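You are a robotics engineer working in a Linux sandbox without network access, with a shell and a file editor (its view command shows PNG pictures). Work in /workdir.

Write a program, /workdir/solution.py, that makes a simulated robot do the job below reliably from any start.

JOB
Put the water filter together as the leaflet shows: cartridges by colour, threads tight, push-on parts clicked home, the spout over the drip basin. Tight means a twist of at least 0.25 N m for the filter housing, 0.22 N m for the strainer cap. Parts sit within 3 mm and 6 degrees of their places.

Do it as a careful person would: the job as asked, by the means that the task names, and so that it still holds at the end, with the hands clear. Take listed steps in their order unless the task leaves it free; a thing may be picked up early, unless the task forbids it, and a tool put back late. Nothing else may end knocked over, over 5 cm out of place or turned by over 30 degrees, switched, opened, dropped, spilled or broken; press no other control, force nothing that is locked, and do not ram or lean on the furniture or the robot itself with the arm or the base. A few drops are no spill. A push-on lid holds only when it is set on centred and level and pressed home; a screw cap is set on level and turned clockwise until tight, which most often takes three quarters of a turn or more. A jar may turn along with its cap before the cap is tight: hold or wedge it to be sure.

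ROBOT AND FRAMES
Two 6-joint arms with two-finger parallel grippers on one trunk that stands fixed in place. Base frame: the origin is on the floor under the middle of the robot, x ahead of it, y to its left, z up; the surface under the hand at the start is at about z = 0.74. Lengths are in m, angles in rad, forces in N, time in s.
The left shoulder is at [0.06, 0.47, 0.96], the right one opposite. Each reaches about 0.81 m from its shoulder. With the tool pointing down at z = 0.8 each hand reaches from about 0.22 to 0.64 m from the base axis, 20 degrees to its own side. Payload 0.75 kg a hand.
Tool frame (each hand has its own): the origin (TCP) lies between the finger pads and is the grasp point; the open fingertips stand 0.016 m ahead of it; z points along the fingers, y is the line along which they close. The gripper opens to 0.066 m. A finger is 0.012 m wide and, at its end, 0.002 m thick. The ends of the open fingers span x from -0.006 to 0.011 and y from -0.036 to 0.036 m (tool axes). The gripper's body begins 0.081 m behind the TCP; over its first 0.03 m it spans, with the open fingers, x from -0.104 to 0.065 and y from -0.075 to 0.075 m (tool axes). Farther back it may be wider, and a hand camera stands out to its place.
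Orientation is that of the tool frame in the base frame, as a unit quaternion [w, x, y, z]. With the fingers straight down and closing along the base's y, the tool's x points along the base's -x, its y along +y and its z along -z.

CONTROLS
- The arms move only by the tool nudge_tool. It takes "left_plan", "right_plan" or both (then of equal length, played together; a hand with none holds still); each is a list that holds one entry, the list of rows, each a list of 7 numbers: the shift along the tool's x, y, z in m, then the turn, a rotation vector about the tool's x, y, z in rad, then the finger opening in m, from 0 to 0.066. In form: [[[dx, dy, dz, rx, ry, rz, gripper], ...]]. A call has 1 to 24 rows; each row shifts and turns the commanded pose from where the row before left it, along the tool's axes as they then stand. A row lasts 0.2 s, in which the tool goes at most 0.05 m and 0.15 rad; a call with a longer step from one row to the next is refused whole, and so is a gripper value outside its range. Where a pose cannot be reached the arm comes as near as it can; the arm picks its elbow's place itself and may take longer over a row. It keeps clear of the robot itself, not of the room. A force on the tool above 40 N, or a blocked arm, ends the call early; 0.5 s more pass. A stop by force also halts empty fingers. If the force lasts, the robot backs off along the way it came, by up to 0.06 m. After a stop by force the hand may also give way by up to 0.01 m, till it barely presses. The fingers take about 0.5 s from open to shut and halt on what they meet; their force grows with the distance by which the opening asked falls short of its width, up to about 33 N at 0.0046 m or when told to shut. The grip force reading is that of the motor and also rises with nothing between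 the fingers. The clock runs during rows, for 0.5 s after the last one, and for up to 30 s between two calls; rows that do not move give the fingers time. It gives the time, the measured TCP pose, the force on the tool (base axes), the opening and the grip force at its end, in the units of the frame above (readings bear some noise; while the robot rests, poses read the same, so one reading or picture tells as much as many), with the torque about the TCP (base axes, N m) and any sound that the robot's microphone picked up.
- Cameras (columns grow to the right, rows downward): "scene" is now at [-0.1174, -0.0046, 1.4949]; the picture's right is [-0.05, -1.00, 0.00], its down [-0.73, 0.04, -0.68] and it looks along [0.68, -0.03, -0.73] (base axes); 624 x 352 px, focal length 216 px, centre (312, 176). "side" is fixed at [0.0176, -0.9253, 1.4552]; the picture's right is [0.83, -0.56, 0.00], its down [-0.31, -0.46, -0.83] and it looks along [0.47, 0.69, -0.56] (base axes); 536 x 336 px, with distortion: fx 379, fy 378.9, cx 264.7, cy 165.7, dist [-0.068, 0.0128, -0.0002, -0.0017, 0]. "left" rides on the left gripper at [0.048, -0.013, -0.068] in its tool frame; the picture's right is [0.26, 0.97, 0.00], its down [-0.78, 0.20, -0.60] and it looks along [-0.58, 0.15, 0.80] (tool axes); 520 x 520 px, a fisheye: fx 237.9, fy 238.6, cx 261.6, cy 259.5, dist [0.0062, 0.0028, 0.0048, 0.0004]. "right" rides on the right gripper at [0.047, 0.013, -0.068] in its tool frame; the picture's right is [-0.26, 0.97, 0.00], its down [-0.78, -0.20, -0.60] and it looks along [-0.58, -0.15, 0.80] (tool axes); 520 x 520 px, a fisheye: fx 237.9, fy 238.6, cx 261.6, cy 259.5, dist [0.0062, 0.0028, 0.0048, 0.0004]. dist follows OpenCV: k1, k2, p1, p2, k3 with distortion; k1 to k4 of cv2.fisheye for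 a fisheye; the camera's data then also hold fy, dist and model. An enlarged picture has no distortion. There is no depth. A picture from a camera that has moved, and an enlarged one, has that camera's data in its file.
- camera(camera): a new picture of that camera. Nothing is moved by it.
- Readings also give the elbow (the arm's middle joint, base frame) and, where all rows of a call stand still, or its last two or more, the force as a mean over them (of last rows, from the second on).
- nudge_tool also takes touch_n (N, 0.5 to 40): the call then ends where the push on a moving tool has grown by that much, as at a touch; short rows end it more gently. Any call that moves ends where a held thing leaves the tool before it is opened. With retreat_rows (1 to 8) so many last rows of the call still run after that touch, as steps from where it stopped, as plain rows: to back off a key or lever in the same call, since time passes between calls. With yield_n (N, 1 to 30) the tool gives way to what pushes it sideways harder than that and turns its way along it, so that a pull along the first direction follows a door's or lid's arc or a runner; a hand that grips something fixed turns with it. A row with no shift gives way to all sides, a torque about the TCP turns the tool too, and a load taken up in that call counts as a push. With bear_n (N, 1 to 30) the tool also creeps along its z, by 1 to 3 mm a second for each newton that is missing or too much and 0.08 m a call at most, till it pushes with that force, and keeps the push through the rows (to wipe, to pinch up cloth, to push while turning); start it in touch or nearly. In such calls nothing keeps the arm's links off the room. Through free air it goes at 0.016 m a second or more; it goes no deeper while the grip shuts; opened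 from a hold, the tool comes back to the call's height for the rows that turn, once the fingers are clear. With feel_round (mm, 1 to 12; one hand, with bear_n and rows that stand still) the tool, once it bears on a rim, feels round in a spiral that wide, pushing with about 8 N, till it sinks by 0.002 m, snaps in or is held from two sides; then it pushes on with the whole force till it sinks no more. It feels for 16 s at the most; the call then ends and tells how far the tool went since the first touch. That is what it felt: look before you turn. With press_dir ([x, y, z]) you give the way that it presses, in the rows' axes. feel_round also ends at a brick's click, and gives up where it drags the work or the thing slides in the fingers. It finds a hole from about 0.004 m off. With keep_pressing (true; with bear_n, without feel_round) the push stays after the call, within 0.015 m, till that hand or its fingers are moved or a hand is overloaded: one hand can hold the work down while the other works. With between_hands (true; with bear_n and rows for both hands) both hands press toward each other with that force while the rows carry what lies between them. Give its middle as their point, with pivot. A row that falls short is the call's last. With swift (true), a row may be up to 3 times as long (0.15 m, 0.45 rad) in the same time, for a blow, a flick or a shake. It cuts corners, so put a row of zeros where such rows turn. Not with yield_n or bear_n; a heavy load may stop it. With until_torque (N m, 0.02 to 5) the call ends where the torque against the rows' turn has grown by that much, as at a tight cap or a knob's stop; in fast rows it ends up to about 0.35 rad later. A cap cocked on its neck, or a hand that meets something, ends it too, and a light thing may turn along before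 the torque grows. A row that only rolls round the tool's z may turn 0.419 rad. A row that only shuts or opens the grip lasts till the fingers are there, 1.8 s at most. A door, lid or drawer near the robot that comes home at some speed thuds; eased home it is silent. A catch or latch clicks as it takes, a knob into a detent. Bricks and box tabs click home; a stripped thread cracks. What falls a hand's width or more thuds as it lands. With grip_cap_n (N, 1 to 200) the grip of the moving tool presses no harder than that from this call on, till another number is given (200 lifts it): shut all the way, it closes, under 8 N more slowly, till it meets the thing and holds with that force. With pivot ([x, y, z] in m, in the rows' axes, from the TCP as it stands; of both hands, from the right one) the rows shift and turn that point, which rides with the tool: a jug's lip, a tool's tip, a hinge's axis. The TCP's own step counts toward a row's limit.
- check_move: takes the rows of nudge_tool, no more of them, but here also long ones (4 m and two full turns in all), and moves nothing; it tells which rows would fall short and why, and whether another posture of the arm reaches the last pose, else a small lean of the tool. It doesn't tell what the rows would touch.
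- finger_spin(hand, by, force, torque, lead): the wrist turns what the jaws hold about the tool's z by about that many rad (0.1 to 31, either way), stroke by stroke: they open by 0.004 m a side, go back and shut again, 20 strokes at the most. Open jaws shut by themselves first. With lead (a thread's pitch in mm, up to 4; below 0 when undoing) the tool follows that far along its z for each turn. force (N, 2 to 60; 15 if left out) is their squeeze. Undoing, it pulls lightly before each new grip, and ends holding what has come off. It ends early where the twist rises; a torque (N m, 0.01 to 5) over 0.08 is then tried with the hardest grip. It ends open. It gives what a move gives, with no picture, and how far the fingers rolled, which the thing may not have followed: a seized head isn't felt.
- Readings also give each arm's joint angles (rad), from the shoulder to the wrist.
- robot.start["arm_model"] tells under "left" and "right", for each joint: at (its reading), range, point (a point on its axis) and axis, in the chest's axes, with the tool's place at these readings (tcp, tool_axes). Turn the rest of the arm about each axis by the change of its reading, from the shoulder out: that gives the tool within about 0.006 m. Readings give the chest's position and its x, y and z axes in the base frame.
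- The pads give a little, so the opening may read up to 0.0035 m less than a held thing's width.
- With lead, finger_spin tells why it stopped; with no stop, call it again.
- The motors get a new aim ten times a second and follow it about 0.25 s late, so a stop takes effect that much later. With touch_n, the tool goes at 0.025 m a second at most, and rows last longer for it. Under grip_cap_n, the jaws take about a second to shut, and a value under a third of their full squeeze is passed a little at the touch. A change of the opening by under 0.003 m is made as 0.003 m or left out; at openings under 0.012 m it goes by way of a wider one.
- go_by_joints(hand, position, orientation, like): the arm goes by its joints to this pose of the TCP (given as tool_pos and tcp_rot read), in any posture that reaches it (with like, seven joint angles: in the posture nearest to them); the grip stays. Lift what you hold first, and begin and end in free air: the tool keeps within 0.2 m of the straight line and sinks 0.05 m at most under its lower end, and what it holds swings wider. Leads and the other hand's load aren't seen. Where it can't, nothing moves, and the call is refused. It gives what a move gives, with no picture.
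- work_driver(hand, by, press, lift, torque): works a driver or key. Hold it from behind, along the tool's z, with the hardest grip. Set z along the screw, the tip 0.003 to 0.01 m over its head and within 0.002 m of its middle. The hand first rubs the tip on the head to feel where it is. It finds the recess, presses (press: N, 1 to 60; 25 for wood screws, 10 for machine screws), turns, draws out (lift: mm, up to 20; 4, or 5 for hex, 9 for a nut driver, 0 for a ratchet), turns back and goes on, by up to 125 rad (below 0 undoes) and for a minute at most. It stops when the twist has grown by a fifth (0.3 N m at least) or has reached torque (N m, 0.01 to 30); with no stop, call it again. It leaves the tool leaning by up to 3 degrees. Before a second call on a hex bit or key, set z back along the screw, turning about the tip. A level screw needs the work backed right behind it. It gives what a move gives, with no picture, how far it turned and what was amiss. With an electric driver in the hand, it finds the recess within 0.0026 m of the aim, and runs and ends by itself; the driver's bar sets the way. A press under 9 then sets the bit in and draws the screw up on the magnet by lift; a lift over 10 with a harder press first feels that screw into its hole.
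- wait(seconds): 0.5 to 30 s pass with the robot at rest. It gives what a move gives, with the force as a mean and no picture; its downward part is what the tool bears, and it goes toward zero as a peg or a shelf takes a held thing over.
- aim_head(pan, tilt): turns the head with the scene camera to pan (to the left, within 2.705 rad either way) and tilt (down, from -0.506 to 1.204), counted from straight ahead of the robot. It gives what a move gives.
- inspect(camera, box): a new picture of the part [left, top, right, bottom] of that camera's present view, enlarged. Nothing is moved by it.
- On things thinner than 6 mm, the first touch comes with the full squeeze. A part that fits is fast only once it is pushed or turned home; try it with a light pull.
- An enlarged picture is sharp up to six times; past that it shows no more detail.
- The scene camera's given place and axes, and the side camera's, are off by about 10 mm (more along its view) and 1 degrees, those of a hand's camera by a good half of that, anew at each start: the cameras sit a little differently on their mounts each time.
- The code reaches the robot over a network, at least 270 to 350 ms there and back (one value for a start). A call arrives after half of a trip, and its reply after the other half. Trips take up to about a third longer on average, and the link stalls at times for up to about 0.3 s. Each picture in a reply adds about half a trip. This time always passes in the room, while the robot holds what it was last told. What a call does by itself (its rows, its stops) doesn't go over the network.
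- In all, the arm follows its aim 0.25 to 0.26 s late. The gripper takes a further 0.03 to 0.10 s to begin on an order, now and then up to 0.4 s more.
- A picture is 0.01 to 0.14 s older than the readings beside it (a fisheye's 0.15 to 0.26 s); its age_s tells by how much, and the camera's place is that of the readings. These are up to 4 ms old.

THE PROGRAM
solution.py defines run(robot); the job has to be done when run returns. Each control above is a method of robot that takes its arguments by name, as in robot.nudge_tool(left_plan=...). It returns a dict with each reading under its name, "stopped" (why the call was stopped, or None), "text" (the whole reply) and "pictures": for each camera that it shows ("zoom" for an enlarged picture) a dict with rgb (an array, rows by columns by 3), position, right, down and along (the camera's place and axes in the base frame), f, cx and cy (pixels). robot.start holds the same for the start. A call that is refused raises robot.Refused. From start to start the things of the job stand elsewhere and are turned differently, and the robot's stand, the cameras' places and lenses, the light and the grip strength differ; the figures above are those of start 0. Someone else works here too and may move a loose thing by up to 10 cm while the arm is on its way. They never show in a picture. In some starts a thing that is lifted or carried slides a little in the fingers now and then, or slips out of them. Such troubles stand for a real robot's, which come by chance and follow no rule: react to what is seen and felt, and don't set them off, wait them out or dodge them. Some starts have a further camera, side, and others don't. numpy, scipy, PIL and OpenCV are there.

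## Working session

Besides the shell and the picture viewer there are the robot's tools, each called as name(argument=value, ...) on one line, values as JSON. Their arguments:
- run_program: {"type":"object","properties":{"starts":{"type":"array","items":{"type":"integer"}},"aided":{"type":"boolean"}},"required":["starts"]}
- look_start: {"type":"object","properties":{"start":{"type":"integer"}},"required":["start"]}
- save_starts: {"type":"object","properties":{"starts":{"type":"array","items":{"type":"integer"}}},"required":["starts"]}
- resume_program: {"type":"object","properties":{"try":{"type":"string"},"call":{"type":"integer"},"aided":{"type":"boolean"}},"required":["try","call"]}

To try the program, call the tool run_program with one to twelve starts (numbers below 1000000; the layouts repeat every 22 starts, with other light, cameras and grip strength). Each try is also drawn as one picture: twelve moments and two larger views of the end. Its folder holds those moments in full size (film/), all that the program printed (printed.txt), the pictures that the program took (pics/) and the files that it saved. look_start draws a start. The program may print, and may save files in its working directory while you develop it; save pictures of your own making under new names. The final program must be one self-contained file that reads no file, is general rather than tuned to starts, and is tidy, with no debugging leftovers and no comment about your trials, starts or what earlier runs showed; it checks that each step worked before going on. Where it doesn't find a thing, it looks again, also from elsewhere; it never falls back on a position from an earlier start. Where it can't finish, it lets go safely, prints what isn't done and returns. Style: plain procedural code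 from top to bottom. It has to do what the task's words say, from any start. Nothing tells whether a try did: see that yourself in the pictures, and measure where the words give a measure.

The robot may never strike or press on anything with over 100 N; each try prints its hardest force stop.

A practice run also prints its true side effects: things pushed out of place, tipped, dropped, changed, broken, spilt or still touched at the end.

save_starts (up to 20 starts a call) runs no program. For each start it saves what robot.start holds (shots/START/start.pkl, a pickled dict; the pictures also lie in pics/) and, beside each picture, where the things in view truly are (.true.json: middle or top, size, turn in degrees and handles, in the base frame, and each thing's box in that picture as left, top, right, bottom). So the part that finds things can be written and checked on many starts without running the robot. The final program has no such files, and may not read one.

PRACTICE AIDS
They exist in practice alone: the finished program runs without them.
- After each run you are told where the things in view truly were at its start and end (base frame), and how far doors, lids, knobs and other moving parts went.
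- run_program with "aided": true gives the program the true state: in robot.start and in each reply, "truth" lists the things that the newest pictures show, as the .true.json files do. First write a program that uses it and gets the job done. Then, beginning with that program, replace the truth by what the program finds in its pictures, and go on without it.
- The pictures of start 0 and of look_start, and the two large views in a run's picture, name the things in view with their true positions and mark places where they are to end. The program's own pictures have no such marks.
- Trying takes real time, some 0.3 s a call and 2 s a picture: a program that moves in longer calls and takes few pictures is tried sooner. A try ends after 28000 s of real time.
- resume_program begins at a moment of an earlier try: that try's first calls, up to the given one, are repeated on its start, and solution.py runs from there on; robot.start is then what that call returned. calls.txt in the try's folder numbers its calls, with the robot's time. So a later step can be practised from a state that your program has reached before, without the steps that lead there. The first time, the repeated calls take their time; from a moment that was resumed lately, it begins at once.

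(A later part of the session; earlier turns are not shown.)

```bash
cd /workdir; cat src/d_pictures.py src/e_arm.py
```

```text
# ---------------------------------------------------------------- pictures


def make_view(picture):
    """A picture with its camera: T is the camera's pose, with x to the right, y down and z along the view."""
    axes = np.stack([picture["right"], picture["down"], picture["along"]], 1)
    view = dict(T=pose(picture["position"], Rotation.from_matrix(axes).as_matrix()),
                f=np.array([picture["f"], picture.get("fy", picture["f"])]),
                c=np.array([picture["cx"], picture["cy"]]) - 0.5,
                fisheye=picture["dist"] if picture.get("model") == "fisheye" else None,
                image=cv2.GaussianBlur(np.float32(picture["rgb"]), (0, 0), 0.7))
    view["usable"] = np.zeros(view["image"].shape[:2], np.uint8)
    view["usable"][2:-2, 2:-2] = 1
    if view["fisheye"] is not None:
        rows, columns = np.indices(view["usable"].shape)
        view["usable"][np.hypot(columns - view["c"][0], rows - view["c"][1]) > 1.12 * view["f"][0]] = 0
    return view


def project(view, points):
    p = apply(inv(view["T"]), points)
    if view["fisheye"] is None:
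        return p[..., :2] / np.maximum(p[..., 2:], 1e-4) * view["f"] + view["c"]
    r = np.maximum(np.linalg.norm(p[..., :2], axis=-1, keepdims=True), 1e-9)
    theta = np.arctan2(r, p[..., 2:])
    bent = theta * np.polyval([*view["fisheye"][::-1], 1], np.minimum(theta, 1.3) ** 2)
    return p[..., :2] / r * bent * view["f"] + view["c"]


def sample(image, pixels, how=cv2.INTER_LINEAR):
    """The image at an (n, m, 2) array of pixels; zero outside of it."""
    pixels = np.float32(np.clip(pixels, -50, 5000))
    return np.concatenate([cv2.remap(image, part, None, how) for part in np.array_split(pixels, len(pixels) // 30000 + 1)])


def in_view(view, points):
    return sample(view["usable"], project(view, points)[:, None], cv2.INTER_NEAREST)[:, 0] > 0


def shade(solids, eye, rays):
    """The colour that rays are expected to meet (nan where unknown), with the distance and the solid."""
    depth, index, level = cast(solids, eye, rays)
    table = np.array([COLOURS["unknown" if s["colour"] in MIRRORS else s["colour"]] for s in solids] + [COLOURS["unknown"]], float)
    return table[index] * (0.75 + 0.25 * level[:, None]), depth, index


def visible_edges(view, solids, others):
    """The edges of solids that a view should show, each with the colour step expected across it (nan where it may be any)."""
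    eye = view["T"][:3, 3]
    points, tangents, lengths, owner = outline(solids, eye)
    keep = np.flatnonzero(in_view(view, points))
    rays, distance = unit(points[keep] - eye), np.linalg.norm(points[keep] - eye, axis=1)
    across = np.cross(rays, tangents[keep])
    weight = np.clip(np.linalg.norm(across, axis=1) * lengths[keep] / distance * view["f"][0] / 4, 0, 1.5)
    across = unit(across)
    sides = [shade(solids + others, eye, unit(rays + k * across / view["f"][0])) for k in (-0.8, 0.8)]
    own = [(index == owner[keep]) & (abs(depth - distance) < 0.003 + 0.4 * np.array([s["half"][0] for s in solids])[owner[keep]])
           for _, depth, index in sides]
    covered = np.minimum(sides[0][1], sides[1][1]) < distance - 0.012
    step = np.log(sides[1][0]) - np.log(sides[0][0])
    colours = np.array([s["colour"] for s in solids + others] + ["unknown"])[[sides[0][2], sides[1][2]]]
    faint = (colours == "white").all(0) & (np.linalg.norm(step, axis=1) < 0.2) & (distance < 0.2)
    step[faint] = np.nan
    good = (own[0] | own[1]) & ~covered & ~(np.linalg.norm(step, axis=1) < 0.2) & ~np.isin(colours, MIRRORS).all(0)
    keep, across = keep[good], across[good]
    pixels = project(view, points[keep])
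    tangent = unit(project(view, points[keep] + 1e-4 * tangents[keep]) - pixels)
    normal = tangent[:, ::-1] * [1, -1]
    normal *= np.sign(np.sum(normal * (project(view, points[keep] + 1e-4 * across) - pixels), 1))[:, None]
    return dict(id=keep, points=points[keep], pixels=pixels, normal=normal, step=step[good], weight=weight[good],
                count=weight[good] @ np.where(faint[good], 0.55, 1))


def edge_profiles(view, edges, reach):
    """How much the picture looks like each edge, at half-pixel steps along its normal."""
    offsets = np.arange(-2 * reach - 3, 2 * reach + 4) / 2
    pixels = edges["pixels"][:, None] + offsets[None, :, None] * edges["normal"][:, None]
    colours = sample(view["image"], pixels)
    usable = sample(view["usable"], pixels, cv2.INTER_NEAREST)
    slope = (colours[:, 4:] - colours[:, :-4]) / (colours.mean(1, keepdims=True) + 15)
    expected = np.nan_to_num(unit(edges["step"]))
    size = np.linalg.norm(slope, axis=2)
    along = np.maximum(np.einsum("nkc,nc->nk", slope, expected), 0)
    strength = np.where(np.isnan(edges["step"][:, :1]), 0.6 * size, along ** 3 / (size ** 2 + 1e-9))
    peak = np.zeros_like(strength)
    middle = strength[:, 1:-1]
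    peak[:, 1:-1] = (middle >= strength[:, 2:]) & (middle > strength[:, :-2])
    bend = np.minimum(strength[:, 2:] + strength[:, :-2] - 2 * middle, -1e-9)
    where = offsets[3:-3] + np.clip((strength[:, :-2] - strength[:, 2:]) / bend / 4, -0.25, 0.25)
    score = peak[:, 1:-1] * middle ** 2 / (middle ** 2 + 0.12 ** 2) * usable[:, 1:-5] * usable[:, 5:-1]
    best = np.argsort(-score, 1)[:, :5]
    return np.take_along_axis(where, best, 1), np.take_along_axis(score, best, 1)


def settle_edges(J, where, score, weight, u, prior_at, blurs):
    """Moves the parameters u till the edges lie on peaks of their profiles; returns u and the support."""
    for blur in blurs:
        pull = score * np.exp(-0.5 * ((where - (J @ u)[:, None]) / blur) ** 2)
        total = pull.sum(1) + 1e-9
        w = weight * total / (total + 0.25) / (2 * blur ** 2 + 2)
        u = np.linalg.solve(J.T @ (J * w[:, None]) + np.eye(len(u)), J.T @ (w * (pull * where).sum(1) / total) + prior_at)
    found = (score * np.exp(-0.5 * (where - (J @ u)[:, None]) ** 2)).max(1)
    return u, weight @ found - 0.5 * (u - prior_at) @ (u - prior_at), J.T @ (J * w[:, None])


def fit(views, solids, others, centre, freedom, reach=12, rounds=3):
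    """The small motion of solids about centre that lays their edges on those of the pictures.

    The rows of freedom are the motions allowed (shift, then turn), each one standard deviation long.
    Returns the motion, the share of the expected edges that was found, their number and the information gained.
    """
    freedom = np.asarray(freedom, float)
    total = np.zeros(len(freedom))
    draws = np.random.default_rng(0).normal(size=(24, len(freedom)))
    for stage in range(rounds):
        motion = twist(total @ freedom, centre)
        rows, count = [], 0.0
        for view in views:
            edges = visible_edges(view, moved(motion, solids), others)
            if len(edges["id"]) > 3:
                back = apply(inv(motion), edges["points"])
                J = np.stack([np.sum((project(view, apply(twist((total + 0.01 * e) @ freedom, centre), back))
                                      - edges["pixels"]) * edges["normal"], 1) / 0.01 for e in np.eye(len(freedom))], 1)
                rows.append((J, *edge_profiles(view, edges, max(4, reach // 2 ** stage)), edges["weight"]))
                count += edges["count"]
        if not rows:
            return np.eye(4), 0.0, 0.0, None
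        J, where, score, weight = [np.concatenate(column) for column in zip(*rows)]
        wide = max(4, reach // 2 ** stage) / 2
        starts = [(0 * total, np.geomspace(wide, 0.8, 12)), (0 * total, np.geomspace(1.5, 0.8, 6))]
        if stage == 0:
            scale = min(1.0, wide / (np.sqrt(np.mean(np.sum(J * J, 1))) + 1e-9))
            starts += [(scale * d, np.geomspace(max(wide / 3, 1), 0.8, 8)) for d in draws]
        u, support, information = max((settle_edges(J, where, score, weight, u, -total, blurs) for u, blurs in starts),
                                      key=lambda result: result[1])
        total = total + u
        share = (support + 0.5 * total @ total) / count
    return twist(total @ freedom, centre), share, count, information


def free_motions(shift, angle):
    return np.diag([shift] * 3 + [angle] * 3)


# ---------------------------------------------------------------- the arms' geometry

SIDE = dict(left=-1, right=1)
UPPER_ARM, FOREARM, HAND_LENGTH = np.array([0.05955, 0, 0.3]), 0.3, 0.1998
ARMS = {}


def shoulder(hand):
    return np.array([0.06, -0.47 * SIDE[hand], 0.96])


def chain(hand, angles):
    """For joint angles (any stack of six): the tool's pose, a point on each joint's axis and these axes."""
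    a = np.moveaxis(np.asarray(angles), -1, 0)
    waist = rot_z(a[0])
    fore = waist @ rot_y(a[1] + a[2])
    rolled = fore @ rot_z(a[3])
    R = rolled @ rot_y(a[4]) @ rot_z(a[5])
    elbow = shoulder(hand) + waist @ rot_y(a[1]) @ UPPER_ARM
    wrist = elbow + FOREARM * fore[..., 2]
    root = 0 * elbow + shoulder(hand)
    axes = [waist[..., 2], waist[..., 1], waist[..., 1], fore[..., 2], rolled[..., 1], R[..., 2]]
    return pose(wrist + HAND_LENGTH * R[..., 2], R), np.stack([root, root, elbow] + 3 * [wrist], -2), np.stack(axes, -2)


def solve_chain(hand, T):
    """The joint angles, elbow up and wrist bent down, for tool poses; nan where out of reach."""
    w = T[..., :3, 3] - HAND_LENGTH * T[..., :3, 2] - shoulder(hand)
    upper, crook = np.linalg.norm(UPPER_ARM), np.arctan2(UPPER_ARM[0], UPPER_ARM[2])
    cosine = (np.sum(w * w, -1) - upper ** 2 - FOREARM ** 2) / (2 * upper * FOREARM)
    bend = np.arccos(np.where(abs(cosine) <= 1, cosine, np.nan))
    raised = np.arctan2(np.hypot(w[..., 0], w[..., 1]), w[..., 2]) - crook
    raised = raised - np.arctan2(FOREARM * np.sin(bend), upper + FOREARM * np.cos(bend))
    M = np.swapaxes(rot_z(heading(w)) @ rot_y(raised + bend + crook), -1, -2) @ T[..., :3, :3]
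    return np.stack([heading(w), raised, bend + crook, heading(M[..., 2]), np.arccos(np.clip(M[..., 2, 2], -1, 1)),
                     np.arctan2(M[..., 2, 1], -M[..., 2, 0])], -1)


def jacobian(hand, angles, point):
    """How each joint shifts a point of the tool and turns the tool."""
    _, points, axes = chain(hand, angles)
    return np.hstack([np.cross(axes, point - points), axes]).T


def loads(hand, angles):
    """The torque of the arm's own weight about each joint."""
    T, points, axes = chain(hand, angles)
    masses = [(1, 8, 0.35 * points[..., 1, :] + 0.65 * points[..., 2, :]), (2, 8, (points[..., 2, :] + points[..., 3, :]) / 2),
              (5, 7, T[..., :3, 3] + T[..., :3, :3] @ [-0.012, 0, -0.105])]
    return sum(weight * np.cross(axes, centre[..., None, :] - points)[..., 2] * -(np.arange(6) <= last).astype(float)
               for last, weight, centre in masses)


# An arm's faults: six joint offsets, six sags under load, the shift of its stand and the turn of its camera.
FAULT_USUAL = np.concatenate([np.zeros(6), [0, 0, 0, -0.01, -0.015, 0], np.zeros(6)])
FAULT_SPREAD = np.concatenate([[0.04, 0.02, 0.02, 0.05, 0.05, 0.05], [1e-6, 0.001, 0.002, 0.01, 0.01, 0.01], [0.02] * 3, [0.008] * 3])


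def true_pose(hand, angles, faults=None):
    """Where the tool really is when the joints read these angles."""
    faults = ARMS[hand]["faults"] if faults is None else faults
    return shifted(chain(hand, angles + faults[:6] + faults[6:12] * loads(hand, angles))[0], faults[12:15])


def angles_for(hand, T):
    """What the joints have to read for the tool to be really at T."""
    faults = ARMS[hand]["faults"]
    angles = solve_chain(hand, shifted(T, -faults[12:15]))
    return angles - faults[:6] - faults[6:12] * loads(hand, angles - faults[:6])


def tool(hand):
    return true_pose(hand, ARMS[hand]["angles"])


def mount(hand, faults=None):
    """The camera's pose in the tool's frame. Its turn is reckoned about the fingertips, whose place in the picture is known."""
    faults = ARMS[hand]["faults"] if faults is None else faults
    return turned_about(np.array([FINGER_X, 0, FINGER_END]), turn(faults[15:])) @ ARMS[hand]["mount"]


def learn_faults(hand):
    """Fits the arm's faults to all places from which its camera has seen the base."""
    arm = ARMS[hand]
    angles, cameras, weights = [np.array(column) for column in zip(*arm["sightings"])]

    def misfit(u):
        faults = FAULT_USUAL + u * FAULT_SPREAD
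        off = cameras @ inv(true_pose(hand, angles, faults) @ mount(hand, faults))
        shift = np.einsum("nij,nj->ni", off[:, :3], cameras[:, :, 3]) - cameras[:, :3, 3]
        return np.append(np.einsum("nij,nj->ni", weights, np.hstack([shift, turn_vector(off[:, :3, :3])])), u)

    best = least_squares(misfit, (arm["faults"] - FAULT_USUAL) / FAULT_SPREAD, loss="soft_l1", f_scale=2)
    arm["faults"] = FAULT_USUAL + best.x * FAULT_SPREAD
    return best.fun[:6 * len(angles)].reshape(-1, 6)


# ---------------------------------------------------------------- moving the arms

DROOP = np.array([0, 0.0027, 0.0023, 0, 0.008, 0])
PLAY = np.array([0.0045, 0.0065, 0.005, 0.001, 0.001, 0.002])
PLAY_PER_LOAD = np.array([0, 0.0008, 0, 0, 0, 0])
SOFTNESS = np.array([0.015, 0.0038, 0.0038, 0.018, 0.014, 0.02])
HEARD = dict(clicks=0, clock=0.0)


def quaternion_pose(p, q):
    return pose(p, Rotation.from_quat(np.roll(q, -1)).as_matrix())


def note_readings(reply):
    HEARD["clock"] = reply["clock"]
    HEARD["clicks"] += any(word in str(reply.get("heard")) for word in ("snap", "click"))
    for hand, arm in ARMS.items():
        arm["read"] = quaternion_pose(reply[hand + "_tool_pos"], reply[hand + "_tcp_rot"])
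        told = np.delete(reply[hand + "_joint angles"], 2) * [SIDE[hand], 1, 1, SIDE[hand], 1, SIDE[hand]]
        arm["angles"] = told + joint_step(hand, told, arm["read"])
        arm["gap"] = reply[hand + "_finger_gap"]
        arm["wrench"] = np.append(reply.get(hand + "_mean force", reply[hand + "_ft_force"]), reply[hand + "_torque"])


def joint_step(hand, angles, T):
    """The small change of the angles that brings the chain's tool to T."""
    now = chain(hand, angles)[0]
    scale = np.array([1, 1, 1, 0.15, 0.15, 0.15])
    J = jacobian(hand, angles, now[:3, 3]) * scale[:, None]
    return np.linalg.solve(J.T @ J + 1e-4 * np.eye(6), J.T @ (difference(T, now) * scale))


def meet_arms(robot):
    for hand in SIDE:
        ARMS[hand] = dict(faults=FAULT_USUAL, sightings=[], way=np.zeros(6), bias=np.zeros(6), opening=WIDE_OPEN, holds=None, slipped=False)
    note_readings(robot.start)
    for hand, arm in ARMS.items():
        arm["aim"] = arm["angles"].copy()
        arm["lens"] = make_view(robot.start["pictures"][hand])
        arm["told_mount"] = arm["mount"] = inv(arm["read"]) @ arm["lens"]["T"]


def lag(hand, angles, way):
    """How far the joints come to rest from their aim: they droop, and friction holds them back on their way."""
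    load = loads(hand, angles)
    return DROOP * load - way * (PLAY + PLAY_PER_LOAD * abs(load))


def send(robot, hand, aims, **options):
    """Commands the joint angles aims, one row for each (more where the step is too long), and notes the readings."""
    arm, rows = ARMS[hand], []
    before = chain(hand, arm["aim"])[0]
    for T in chain(hand, np.array(aims))[0]:
        step = inv(before) @ T
        turned = turn_vector(step[:3, :3])
        count = int(max(np.linalg.norm(step[:3, 3]) / 0.048, np.linalg.norm(turned) / 0.145)) + 1
        rows += [[*(turn(-turned * k / count) @ step[:3, 3] / count), *(turned / count), arm["opening"]] for k in range(count)]
        before = T
    for first in range(0, len(rows), 24):
        reply = robot.nudge_tool(**{hand + "_plan": [np.array(rows[first:first + 24]).tolist()]}, **options)
        note_readings(reply)
        if reply["stopped"]:
            break
    arm["aim"] = np.array(aims[-1])
    if reply["stopped"] or "out of reach" in reply["text"]:
        settle_aim(robot, hand, arm["angles"] - lag(hand, arm["angles"], 0))
    arm["slipped"] |= "left the tool" in str(reply["stopped"])
    return reply


def follow(robot, hand, path, rest=1, free=True, **options):
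    """Takes the joints through the angles of path, one row for each, with their lag allowed for.

    A move that ends in free air tells how much the lag differs from what was expected.
    """
    arm, aims = ARMS[hand], []
    path, turning_point = [angles for angles in path if not np.isnan(angles).any()] or [arm["angles"]], arm["angles"]
    for angles in path:
        going = abs(angles - turning_point) > 0.002
        arm["way"] = np.where(going, np.sign(angles - turning_point), arm["way"])
        turning_point = np.where(going, angles, turning_point)
        aims.append(angles - lag(hand, angles, arm["way"]) - arm["bias"])
    reply = send(robot, hand, aims + aims[-1:] * rest, **options)
    if free and not reply["stopped"] and abs(arm["angles"] - path[-1]).max() < 0.04:
        arm["bias"] = np.clip(arm["bias"] + 0.6 * (arm["angles"] - path[-1]), -0.03, 0.03)
    return reply


def settle_aim(robot, hand, angles):
    """Goes to these angles by the joints, after which the commanded pose is known exactly."""
    T = chain(hand, angles)[0]
    told = np.insert(angles, 2, 0) * [SIDE[hand], 1, 1, 1, SIDE[hand], 1, SIDE[hand]]
    try:
        note_readings(robot.go_by_joints(hand=hand, position=T[:3, 3].tolist(), like=told.tolist(),
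                                         orientation=np.roll(Rotation.from_matrix(T[:3, :3]).as_quat(), 1).tolist()))
        ARMS[hand].update(aim=angles, way=np.zeros(6), bias=np.zeros(6))
    except robot.Refused:
        ARMS[hand].update(aim=ARMS[hand]["angles"], way=np.zeros(6), bias=-lag(hand, ARMS[hand]["angles"], 0))


def ease(robot, hand):
    """Takes the push off whatever the hand bears on, so that it doesn't spring when it comes free."""
    arm = ARMS[hand]
    send(robot, hand, [arm["angles"] - lag(hand, arm["angles"], 0.5 * arm["way"]) - arm["bias"]] * 2)


def glide(robot, hand, shift):
    """Shifts the commanded pose without turning it, which the arm follows most exactly."""
    rows = int(np.linalg.norm(shift) / 0.003) + 1
    shares = np.minimum(np.arange(1, rows + 2) / rows, 1)[:, None]
    aims = solve_chain(hand, shifted(chain(hand, ARMS[hand]["aim"])[0], shares * shift))
    if not np.isnan(aims).any():
        send(robot, hand, aims)


def creep(robot, hand, step, rows=1):
    """Moves the joints by a small step from where they are, taking up the play of those that turn round."""
    arm = ARMS[hand]
    way = np.where(step != 0, np.sign(step), arm["way"])
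    start = arm["aim"] + 0.9 * (lag(hand, arm["angles"], arm["way"]) - lag(hand, arm["angles"], way))
    arm["way"] = way
    return send(robot, hand, [start + step * min(k / rows, 1) for k in range(1, rows + 2)])


def correct(robot, hand, goal, point, within):
    """One step that brings a point riding with the tool towards its goal, sparing joints that would move too little.

    within is what counts as near enough sideways, in height and in tilt. Returns False if it is near enough already.
    """
    arm = ARMS[hand]
    scale = 1 / np.repeat(within, [2, 1, 3])
    now = tool(hand) @ pose(point)
    error = difference(goal @ pose(point), now)
    rows = int(np.linalg.norm(error[:3]) / 0.003) + 1
    error = error * scale
    if max(np.hypot(*error[:2]), abs(error[2]), np.linalg.norm(error[3:])) < 1:
        return False
    J = jacobian(hand, arm["angles"], now[:3, 3]) * scale[:, None]
    options = []
    for moving in itertools.product((False, True), repeat=6):
        step = np.linalg.solve((J * moving).T @ (J * moving) + np.eye(6) / (0.02 * rows) ** 2, (J * moving).T @ error)
        doubt = np.where(step * arm["way"] > 0, 0.0003, 0.15 * PLAY + 0.0003) * moving
        options.append((np.sum((error - J @ step) ** 2) + np.sum((J * doubt) ** 2), step))
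    creep(robot, hand, min(options, key=lambda option: option[0])[1], rows)
    return True


def trim(robot, hand, goal, point, within=(0.001, 0.0012, 1.5 * DEG)):
    for _ in range(3):
        if not correct(robot, hand, goal, point, within):
            break


def torques_for(hand, point, force):
    """The joints' torques for a push straight down through a point of the tool."""
    return jacobian(hand, ARMS[hand]["angles"], apply(tool(hand), point))[:3].T @ (-force * UP)


def push(robot, hand, point, force):
    """Pushes straight down through a point of the tool, by aiming each soft joint beyond where it is, and eases off."""
    arm, torques = ARMS[hand], torques_for(hand, point, force)
    full = arm["angles"] - lag(hand, arm["angles"], np.tanh(torques)) - arm["bias"] + SOFTNESS * torques
    send(robot, hand, [*np.linspace(arm["aim"], full, 8), full, full, full])
    send(robot, hand, np.linspace(arm["aim"], arm["angles"] - lag(hand, arm["angles"], 0) - arm["bias"], 5))
    arm["way"] = np.zeros(6)


def set_opening(robot, hand, opening, **options):
    ARMS[hand]["opening"] = float(np.clip(opening, 0, WIDE_OPEN))
    send(robot, hand, [ARMS[hand]["aim"]] * 2, **options)


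def joint_line(hand, start, end, pace=1.0):
    """Angles from start to end, one for each row, setting off and arriving gently."""
    poses = chain(hand, np.linspace(start, end, 9))[0]
    steps = inv(poses[:-1]) @ poses[1:]
    shifts, turns = np.linalg.norm([steps[:, :3, 3], turn_vector(steps[:, :3, :3])], axis=2)
    rows = 8 * max(shifts.max() / 0.042, turns.max() / 0.12, abs(end - start).max() / 1.2) / pace
    speed = np.minimum(1, np.minimum(np.arange(1, int(rows) + 4), np.arange(int(rows) + 3, 0, -1)) / 2.5)
    return start + (end - start) * (np.cumsum(speed) / speed.sum())[:, None]


def straight_line(start, end, stride):
    """Poses from start to end, one for each row."""
    step = difference(end, start)
    count = int(max(np.linalg.norm(step[:3]), 0.3 * np.linalg.norm(step[3:])) / stride) + 1
    return np.array([twist(step * k / count, start[:3, 3]) @ start for k in range(1, count + 1)])


def slide(robot, hand, *goals, stride=0.012):
    """Moves the tool straight to each of the goals. Where something holds it back it eases off, and the result is False."""
    path = np.vstack([angles_for(hand, straight_line(a, b, stride)) for a, b in zip((tool(hand), *goals), goals)])
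    path = path[~np.isnan(path).any(1)]
    if not len(path) or follow(robot, hand, path)["stopped"]:
        return False
    if np.linalg.norm((tool(hand) - true_pose(hand, path[-1]))[:3, 3]) > 0.012:
        ARMS[hand]["bias"] = np.zeros(6)
        ease(robot, hand)
        return False
    return True


# ---------------------------------------------------------------- the hands' cameras


def hand_view(hand, picture):
    view = make_view(picture)
    read = view["T"] @ inv(ARMS[hand]["told_mount"])
    view["angles"] = ARMS[hand]["angles"] + joint_step(hand, ARMS[hand]["angles"], read)
    view["tool"] = true_pose(hand, view["angles"])
    view["T"] = view["tool"] @ mount(hand)
    return view


def look(robot, hand):
    return hand_view(hand, robot.camera(camera=hand)["pictures"][hand])


def look_closely(robot, hand, points):
    """An enlarged picture from a hand's camera that shows these points."""
    pixels = project(dict(ARMS[hand]["lens"], T=tool(hand) @ mount(hand)), points)
    low, high = pixels.min(0), pixels.max(0)
    half = np.clip((high - low).max() / 2 + 12, 105, 150)
    middle = np.clip((low + high) / 2, half + 1, 519 - half)
    reply = robot.inspect(camera=hand, box=np.append(middle - half, middle + half).tolist())
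    return hand_view(hand, reply["pictures"]["zoom"])
```

```bash
cd /workdir; cat src/f_find.py src/h_survey.py
```

```text
# ---------------------------------------------------------------- finding things by their colours

CLASSES = [name for name in COLOURS if name != "unknown"]


def colour_space(rgb):
    logs = np.log(np.float32(rgb) + 6)
    return np.stack([logs.mean(-1), logs[..., 0] - logs[..., 1], logs[..., 1] - logs[..., 2]], -1)


def over_table(view, pixels):
    """Which of some pixels look towards the work table rather than at the room round it."""
    flat = (pixels - view["c"]) / view["f"]
    off_axis = np.linalg.norm(flat, axis=1) + 1e-9
    rays = np.column_stack([flat, off_axis / (off_axis if view["fisheye"] is None else np.tan(off_axis))]) @ view["T"][:3, :3].T
    places = view["T"][:2, 3] + rays[:, :2] * (TABLE_TOP - view["T"][2, 3]) / np.minimum(rays[:, 2:], -1e-3)
    return (abs(places - (0.57, -0.05)) < (0.38, 0.66)).all(1)


def balanced(view):
    """A view with its exposure and colour cast set right by the table, or by the white plate where no table shows."""
    shown = np.argwhere(view["usable"])[::7]
    near = over_table(view, shown[:, ::-1])
    pixels = view["image"][tuple(shown[near | (near.mean() < 0.05)].T)]
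    tones = colour_space(pixels)
    brown = pixels[(abs(tones[:, 1] - 0.33) < 0.2) & (abs(tones[:, 2] - 0.33) < 0.2)]
    if len(brown) > 0.08 * len(pixels):
        gain = COLOURS["table"] / np.median(brown, 0)
    else:
        gain = COLOURS["white"] / np.percentile(pixels, 80, 0)
    return dict(view, image=np.float32(view["image"] * gain))


def classify(view):
    """Adds to a balanced view how well each pixel fits each class of colour."""
    tones = colour_space(view["image"])
    fits = []
    for name in CLASSES:
        off = tones - colour_space(COLOURS[name])
        leeway = 0.08 + 0.0014 * np.ptp(COLOURS[name]) + 100 / np.max(COLOURS[name]) ** 2
        fits.append(np.exp(-0.5 * (off[..., 0] / np.where(off[..., 0] > 0, 0.25, 0.4)) ** 2
                           - 0.5 * (off[..., 1] ** 2 + off[..., 2] ** 2) / leeway ** 2))
    fits = np.nan_to_num(np.stack(fits, -1))
    view["fits"] = fits / (fits.max(-1, keepdims=True) + 0.01)
    view["fits"][..., CLASSES.index("chrome")] = 1 - view["fits"][..., CLASSES.index("table")]
    return view


def classes_of(solids):
    return np.array([CLASSES.index(s["colour"]) if s["colour"] in CLASSES else -1 for s in solids] + [-1])


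def template(solids, eye, size=26):
    """Points on the visible faces of solids and just beside them: place, class, sign and weight."""
    centre = np.mean([s["T"][:3, 3] for s in solids], 0)
    R = turn_onto(UP, unit(centre - eye))
    corners = (outline(solids, eye)[0] - eye) @ R
    corners = np.clip(corners[:, :2] / np.maximum(corners[:, 2:], 1e-4), -1.5, 1.5)
    low, high = corners.min(0), corners.max(0)
    pitch = max(np.sqrt(np.prod(high - low)), 0.1 * (high - low).max(), 1e-3) / size
    grid = np.stack(np.meshgrid(*[np.arange(a - 2 * pitch, b + 2.5 * pitch, pitch) for a, b in zip(low, high)], [1.0]), -1)[:, :, 0]
    rays = unit(grid.reshape(-1, 3)) @ R.T
    depth, index, _ = cast(solids, eye, rays)
    away, (rows, columns) = distance_transform_edt((index < 0).reshape(grid.shape[:2]), return_indices=True)
    away, nearest = away.ravel(), (rows * grid.shape[1] + columns).ravel()
    kinds = classes_of(solids)[index[nearest]]
    keep = (kinds >= 0) & ((away == 0) | (abs(away - 2) < 0.5))
    kinds, inside = kinds[keep], away[keep] == 0
    weight = np.where(inside, np.bincount(kinds, inside)[kinds].clip(1) ** -0.5, 1.0)
    weight = np.where(inside, 0.65 * weight / (weight[inside].sum() + 1e-9), 0.35 / max((~inside).sum(), 1))
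    return eye + rays[keep] * depth[nearest][keep, None], kinds, inside, weight


def class_fits(view, points, kinds):
    """How well a view fits these classes at these points, and whether it shows the points."""
    pixels = np.rint(project(view, points)).astype(int)
    columns, rows = pixels[..., 0].clip(0, view["usable"].shape[1] - 1), pixels[..., 1].clip(0, view["usable"].shape[0] - 1)
    return view["fits"][rows, columns, kinds], view["usable"][rows, columns] > 0


def agreement(view, pattern, shifts):
    """How well a template fits a view, from 0 to 1, at each of some shifts."""
    points, kinds, inside, weight = pattern
    fits, shown = class_fits(view, points + shifts[:, None], kinds)
    return np.where(shown, np.where(inside, fits, 1 - fits), np.where(inside, 0.4, 0.8)) @ weight / weight.sum()


def colour_match(view, solids, others):
    """How well the colours of solids fit a view where others leave them in sight, and how much of them only they explain."""
    eye = view["T"][:3, 3]
    points, kinds, inside, weight = template(solids, eye)
    if not inside.any():
        return 0.0, 0.0
    depth, index, _ = cast(others, eye, unit(points - eye))
    fits, shown = class_fits(view, points, kinds)
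    shown &= depth > np.linalg.norm(points - eye, axis=1) - 0.012
    behind = classes_of(others)[index]
    explained = class_fits(view, points, behind)[0] * (behind >= 0)
    match = np.average(np.where(inside, fits, np.maximum(1 - fits, explained)), weights=weight * shown * (inside | (behind >= 0)) + 1e-9)
    return match, np.average(fits * shown * (1 - explained), weights=weight * inside)


def grid_of(xs, ys):
    return np.stack(np.meshgrid(xs, ys, [0.0]), -1).reshape(-1, 3)


def search(view, solids, ways, places, cell_size=0.16):
    """Tries solids in each of some poses at each of some places; gives the best fits, as score and pose, the best first."""
    found = []
    cells = np.floor(places[:, :2] / cell_size) @ [1, 100]
    for cell in np.unique(cells):
        middle = places[cells == cell].mean(0)
        shifts = places[cells == cell] - middle
        for T in ways:
            pattern = template(moved(shifted(T, middle), solids), view["T"][:3, 3])
            if not pattern[2].any():
                continue
            few = np.searchsorted(np.cumsum(pattern[3]), (np.arange(24) + 0.5) / 24 * pattern[3].sum())
            likely = shifts[np.argsort(-agreement(view, [column[few] for column in pattern[:3]] + [np.ones(24)], shifts))[:20]]
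            scores = agreement(view, pattern, likely)
            found.append((scores.max(), shifted(T, middle + likely[scores.argmax()])))
    return sorted(found, key=lambda option: -option[0])


def verify(view, solids, T, others, tilt=0.01, expected=True):
    """Lays solids that are about at T on a view's edges. Returns how convincing that is, from 0 to about 1, and their pose.

    Chrome has faint edges and takes on the colours round it, so where it is expected its outline is enough.
    """
    chrome = solids[0]["colour"] == "chrome"
    tilt, size = max(tilt, 0.03 * chrome), max(bulk(solid) for solid in solids)
    reach = int(np.clip((0.008 + 0.1 * size) * view["f"][0] / np.linalg.norm((T - view["T"])[:3, 3]), 6, 32))
    freedom = np.diag([0.004, 0.004, 0.0012 + 0.03 * tilt, tilt, tilt, 0.12])
    motion, share, count, _ = fit([view], moved(T, solids), others, T[:3, 3], freedom, reach)
    match, telling = colour_match(view, moved(motion @ T, solids), others)
    edges = min((share / 0.52) ** 2 if chrome else share / 0.75, 1.1) * min(count / 12, 1)
    colours = np.clip(2 * match - (0.5 if chrome else 0.8), 0, 1.1) * min(telling / 0.3, 1)
    return edges * max(colours, 0.7 * (chrome and expected)), motion @ T


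def unexplained(view, known):
    """A view with those pixels left out of use that show known solids."""
    usable = view["usable"].copy()
    for solid, kind in zip(known, classes_of(known)):
        points = outline([solid], view["T"][:3, 3])[0]
        points = points[in_view(view, points)]
        if len(points) > 8 and solid["colour"] not in ("table", "wood"):
            hull = cv2.convexHull(np.int32(project(view, points)))
            x, y, width, height = cv2.boundingRect(hull)
            window = np.s_[y:y + height, x:x + width]
            covered = cv2.fillConvexPoly(np.zeros_like(usable[window]), hull - [x, y], 1) > 0
            usable[window][covered & ((kind < 0) | (view["fits"][window][..., kind] > 0.3))] = 0
    return dict(view, usable=usable)


def spot(view, solids, ways, places, others, tilt=0.01):
    """Where solids most convincingly are, of some poses at some places: how convincing it is, and their pose."""
    found, tried = [(0.0, None)], []
    for score, T in search(unexplained(view, others), solids, ways, places):
        if len(tried) == 8 or score < 0.55:
            break
        if sum(np.linalg.norm((T - other)[:3, 3]) < 0.025 for other in tried) < 4:
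            tried.append(T)
            found.append(verify(view, solids, T, others, tilt, False))
    return max(found, key=lambda option: option[0])
# ---------------------------------------------------------------- getting to know the room and the arms

BASE_MIDDLE = np.array([-0.035, -0.04, 0])


def scene_view(picture):
    view = make_view(picture)
    view["T"] = ROOM["scene_error"] @ view["T"]
    return view


def scene_closely(robot, point, focal=900):
    """An enlarged picture from the head's camera round a point."""
    lens = ROOM["scene_lens"]
    size = np.array(lens["usable"].shape[::-1])
    half = size * lens["f"][0] / focal / 2
    middle = np.clip(project(lens, point), half, size - half)
    return scene_view(robot.inspect(camera="scene", box=np.append(middle - half, middle + half).tolist())["pictures"]["zoom"])


def find_base(robot):
    """Finds the base and, since it stands level on the table, sets the head's camera right by it."""
    robot.aim_head(pan=0, tilt=0.87)
    ROOM["scene_error"] = np.eye(4)
    lens = ROOM["scene_lens"] = classify(balanced(scene_view(robot.camera(camera="scene")["pictures"]["scene"])))
    ways = [pose(PLATE_TOP * UP, rot_z(yaw * DEG)) for yaw in range(-20, 21, 5)]
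    for _, T in search(lens, BASE, ways, grid_of(np.arange(0.33, 0.79, 0.008), np.arange(-0.31, 0.31, 0.008)))[:6]:
        view = scene_closely(robot, apply(T, BASE_MIDDLE), 1000)
        motion, share, _, _ = fit([view], moved(T, BASE), TABLE, apply(T, BASE_MIDDLE), free_motions(0.012, 0.025), 32, 4)
        if share > 0.5:
            seen, eye = motion @ T, view["T"][:3, 3]
            ray = turn_onto(seen[:3, 2], UP) @ (seen[:3, 3] - eye)
            ROOM["base"] = pose(eye + ray * (PLATE_TOP - eye[2]) / ray[2], levelled(seen)[:3, :3])
            ROOM["home"], ROOM["scene_error"] = ROOM["base"], ROOM["base"] @ inv(seen)
            lens["T"] = ROOM["scene_error"] @ lens["T"]
            return True
    return False


def hide_dark(view):
    """Leaves the broad dark patches of a picture, which are the robot's own, out of use."""
    dark = cv2.morphologyEx(np.uint8(view["image"].max(2) < 55), cv2.MORPH_OPEN, np.ones((19, 19), np.uint8))
    return dict(view, usable=view["usable"] * (1 - cv2.dilate(dark, np.ones((13, 13), np.uint8))))


def learn_mount(hand, views):
    """Finds how the camera sits on the hand from where it shows the fingertips."""
    arm = ARMS[hand]
    merged = dict(views[0], T=arm["told_mount"], image=np.mean([view["image"] for view in views], 0))
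    backdrop = [box(3, 3, 0.3, 0.4, "white")]
    guesses = [pose(0.005 * merged["T"][:3, :3] @ shift) for shift in itertools.product((-2, -1, 0, 1, 2), (-2, -1, 0, 1, 2), (-1, 1))]
    fits = [(fit([merged], moved(T, fingertips(arm["gap"])), backdrop, np.zeros(3), 0.006 * np.eye(6)[:3], 20), T) for T in guesses]
    (motion, share, _, _), T = max(fits, key=lambda result: result[0][1])
    arm["mount"] = inv(motion @ T) @ arm["told_mount"]
    return share


def sight_base(hand, view, doubt):
    """Finds the base in a picture from a hand and keeps the camera's place by it, to learn the arm's faults from."""
    arm = ARMS[hand]
    camera = true_pose(hand, view["angles"]) @ mount(hand)
    view = dict(view, T=camera)
    others = TABLE + moved(true_pose(hand, view["angles"]), fingers(arm["gap"]))
    freedom = free_motions(0.002 + 0.2 * doubt, doubt)
    ticks = [0] if doubt < 0.03 else [-0.06, 0, 0.06]
    guesses = [turned_about(camera[:3, 3], turn(camera[:3, :3] @ [a, b, 0])) for a in ticks for b in ticks]
    fits = [(fit([view], moved(T @ ROOM["base"], BASE), others, camera[:3, 3], freedom, 24, 4), T) for T in guesses]
    (motion, share, count, information), T = max(fits, key=lambda result: result[0][1] * result[0][2] ** 0.5)
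    if share < 0.55 or count < 120:
        return False
    spread = freedom.T @ np.linalg.inv(information + 0.01 * np.eye(6)) @ freedom * 4 + free_motions(0.001, 0.0035) ** 2
    arm["sightings"].append((view["angles"], inv(motion @ T) @ camera, np.linalg.inv(np.linalg.cholesky(spread))))
    learn_faults(hand)
    return True


def learn_arm(robot, hand):
    """Looks at the base from several postures, to learn how the hand and its camera really stand."""
    middle, views = apply(ROOM["base"], BASE_MIDDLE), []
    for swing, lean, roll in ((0, 5, 0), (-35, 20, 0), (-25, 42, 20), (0, 38, 0), (25, 42, -20), (35, 20, 0), (0, 15, 45), (0, 15, -45)):
        azimuth = heading(middle - shoulder(hand)) + swing * DEG
        place = middle + rot_z(azimuth) @ [-0.075 - 0.0008 * lean, 0, 0.18]
        angles = within_reach(hand, pose(place, leaning(azimuth, lean * DEG) @ rot_z(roll * DEG)))
        follow(robot, hand, joint_line(hand, ARMS[hand]["angles"], angles), rest=2)
        views.append(look(robot, hand))
    if learn_mount(hand, views) < 0.4:
        return False
    for _ in range(2):
        views = [view for view in views if not sight_base(hand, hide_dark(view), 0.05 if len(ARMS[hand]["sightings"]) < 2 else 0.015)]
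    return len(ARMS[hand]["sightings"]) >= 4


# ---------------------------------------------------------------- finding the parts

PLAIN, CONVINCING = 0.75, 0.45
SEARCH_ORDER = [*FIXTURES, "ring", "spout", "sediment", "membrane", "housing", "carbon", "basin", "grid", "knob", "cap", "elbow", "gauze"]


def mosaic(tiles):
    """One view made of enlarged pictures from one camera."""
    centre = np.max([tile["c"] for tile in tiles], 0)
    size = np.max([centre - tile["c"] + tile["usable"].shape[::-1] for tile in tiles], 0).astype(int)
    whole = dict(tiles[0], c=centre, image=np.zeros((size[1], size[0], 3), np.float32), usable=np.zeros(size[::-1], np.uint8))
    for tile in map(balanced, tiles):
        shift = np.column_stack([np.eye(2), centre - tile["c"]])
        inside = cv2.warpAffine(tile["usable"], shift, size, flags=cv2.INTER_NEAREST) > 0
        whole["image"][inside], whole["usable"][inside] = cv2.warpAffine(tile["image"], shift, size)[inside], 1
    return whole


def view_table(robot):
    """The whole table, enlarged, as the head's camera sees it with both arms out of the way."""
    for hand in ARMS:
        park(robot, hand)
    lens = ROOM["scene_lens"]
    size = np.array(lens["usable"].shape[::-1]) * lens["f"][0] / 950
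    corners = project(lens, [(0.22, 0, TABLE_TOP), (0.56, -0.06, TABLE_TOP), (0.88, 0, TABLE_TOP + 0.1)])
    middle = np.array([corners[1, 0], corners[::2, 1].mean()])
    middles = [middle + 0.98 * size * [column, row] for column in (-1, 0, 1) for row in (-0.5, 0.5)]
    return classify(mosaic([scene_view(robot.inspect(camera="scene", box=[*(m - size / 2), *(m + size / 2)])["pictures"]["zoom"])
                            for m in middles]))


def worth_a_look(part, places, within):
    """Which places lie within a distance of where a part last was, and have not twice turned out to be empty."""
    last = pose() if part["last"] is None else part["last"]
    distances = [np.linalg.norm(places[..., :2] - T[:2, 3], axis=-1) for T in (last, *part["missed"])]
    return (distances[0] < within) & (sum(distance < 0.015 for distance in distances[1:]) < 2)


def places_to_search(view, part, others, within):
    """The free places on the table, the base's plate or a stand at which a view shows something that may be the part."""
    step = dict(ring=0.0025, leaflet=0.01).get(part["kind"], 0.004)
    places = grid_of(np.arange(0.18, 0.9, step), np.arange(-0.72, 0.66, step) + ROOM["home"][1, 3])
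    places = places[worth_a_look(part, places, within)]
    stands = [shape_of(stand)[0] for stand in map(stand_of, STAND) if stand is not None and part["kind"] not in FIXTURES]
    for slab in moved(ROOM["base"], BASE[:1]) + stands:
        top = slab["T"][2, 3] + slab["half"][2]
        places[distance_to([slab], places + (top - 0.001) * UP) < 0, 2] = top - TABLE_TOP
    points = places + (TABLE_TOP + 0.012) * UP
    shown = in_view(view, points) if len(points) else []
    if part["kind"] == "ring" or not any(shown):
        return places[shown]
    busy = cv2.dilate(np.uint8(view["fits"][..., CLASSES.index("table")] < 0.3), np.ones((9, 9), np.uint8))
    shown &= sample(busy, project(view, points)[:, None], cv2.INTER_NEAREST)[:, 0] > 0
    return places[shown][distance_to(others, points[shown]) > 0.005]


def likely_poses(part, within):
    """Where to look for a part first: where it last was, on its stand and, if it was lost near its seat, on that."""
    kind, last, stand = part["kind"], part["last"], stand_of(part["kind"])
    likely = [] if stand is None else [stand["T"] @ T for T in ON_STAND[kind]]
    if last is not None:
        likely.append(last)
        if "seat" in part and np.linalg.norm((seat_of(part) - last)[:2, 3]) < 0.06:
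            likely += [pose(seat_of(part)[:3, 3] + share * part["sink"] * UP, levelled(last)[:3, :3]) for share in (0, 0.5, 1)]
    taken = [other["T"][:3, 3] for other in ROOM["parts"] if other["kind"] == kind and other["T"] is not None and other is not part]
    return [T for T in likely if worth_a_look(part, T[:3, 3], within) and not any(np.linalg.norm(T[:3, 3] - p) < 0.03 for p in taken)]


def find_part(view, part, others, within=2.0):
    """Looks for a part in a view: where it is likely to be, then all round. Returns how convincing that is, and the pose."""
    kind, last, tilt = part["kind"], part["last"], 0.01 if part["level"] else 0.1
    solids = SHAPES[kind]
    if kind == "board":
        rings = ON_STAND["ring"] if last is None else [inv(last) @ whereabouts(ring) for ring in ROOM["parts"] if rests_on(part, ring)]
        solids = solids + [solid for T in rings for solid in moved(T, SHAPES["ring"])]
    found = [(0.0, None)] + [verify(view, solids, T, others, tilt) for T in likely_poses(part, within)]
    near = np.arange(-0.024, 0.025, 0.003)
    if last is not None and not part["missed"] and max(score for score, _ in found) < PLAIN:
        found.append(spot(view, solids, [shifted(last, -last[:3, 3] * [1, 1, 0])], grid_of(*last[:2, 3, None] + near), others, tilt))
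    for lying in (True, False) if kind in ("housing", "elbow") else (False, True):
        if max(score for score, _ in found) < (CONVINCING if kind == "spout" else PLAIN):
            found.append(spot(view, solids, ways_to_rest(kind, lying), places_to_search(view, part, others, within), others, tilt))
    return max(found, key=lambda option: option[0])


def find_parts(view, parts, hidden=()):
    """Looks for these parts, the plainest first, and once more for those that the others may have been hiding."""
    for needed in (PLAIN, CONVINCING):
        for part in sorted(parts, key=lambda part: SEARCH_ORDER.index(part["kind"])):
            if part["T"] is None:
                score, T = find_part(view, part, TABLE + surroundings() + list(hidden))
                if score > (CONVINCING if part["kind"] in (*FIXTURES, "spout") else needed):
                    part.update(T=T, last=T)


def shift_base(T):
    """Notes that the base, with all that is on it, has slid to about T."""
    level = pose([*T[:2, 3], PLATE_TOP], rot_z(heading(T[:3, 0])))
    for part in ROOM["parts"]:
        if part["on"]:
            part["T"] = level @ inv(ROOM["base"]) @ part["T"]
    ROOM["base"] = level


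def seek_base(view, others, within):
    """Looks for the base, with what is on it, round where it was. Returns its pose, None if the view doesn't show it."""
    load = [solid for part in ROOM["parts"] if part["on"] for solid in moved(inv(ROOM["base"]), shape_of(part))]
    ticks = np.arange(-within, within, 0.005)
    ways = [pose(PLATE_TOP * UP, rot_z(yaw * DEG) @ ROOM["base"][:3, :3]) for yaw in range(-15, 16, 3)]
    score, T = spot(view, BASE + load, ways, grid_of(*ROOM["base"][:2, 3, None] + ticks), others)
    return T if score > CONVINCING else None


def survey(robot):
    """Looks over the table for all loose things. One that is hidden now is taken to be where it was."""
    view = view_table(robot)
    base = seek_base(view, TABLE, 0.13)
    if base is not None and np.linalg.norm((base - ROOM["base"])[:3, 3]) > 0.004:
        shift_base(base)
    loose = [part for part in ROOM["parts"] if not part["on"]]
    before = [part["T"] for part in loose]
    for part, T in zip(loose, before):
        if T is not None and verify(view, SHAPES[part["kind"]], T, TABLE + surroundings(part))[0] < CONVINCING:
            part.update(T=None, last=T, level=part["kind"] in FIXTURES)
    find_parts(view, loose)
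    for part, T in zip(loose, before):
        if part["T"] is None and T is not None:
            part.update(T=T, level=True)


def find_again(robot, part):
    """Looks for a part that is not where it was: with the head's camera, then with the hands' from over the table."""
    survey(robot)
    spots = [(x, y) for x in (0.42, 0.62) for y in (-0.45, -0.15, 0.15, 0.42)] + [(0.76, y) for y in (-0.4, -0.1, 0.15, 0.4)]
    last = ROOM["base"] if part["last"] is None else part["last"]
    for x, y in sorted(spots, key=lambda at: np.linalg.norm(last[:2, 3] - at)):
        if part["T"] is not None:
            break
        hand = "left" if y > 0 else "right"
        azimuth = heading([x, y, 0] - shoulder(hand))
        ARMS[hand]["opening"] = WIDE_OPEN
        travel(robot, hand, within_reach(hand, pose([x, y, 1.02] - 0.13 * rot_z(azimuth)[:, 0], leaning(azimuth, 0))))
        view = classify(balanced(look(robot, hand)))
        find_parts(view, [part], moved(view["tool"], fingers(WIDE_OPEN)))
    return part["T"] is not None
```

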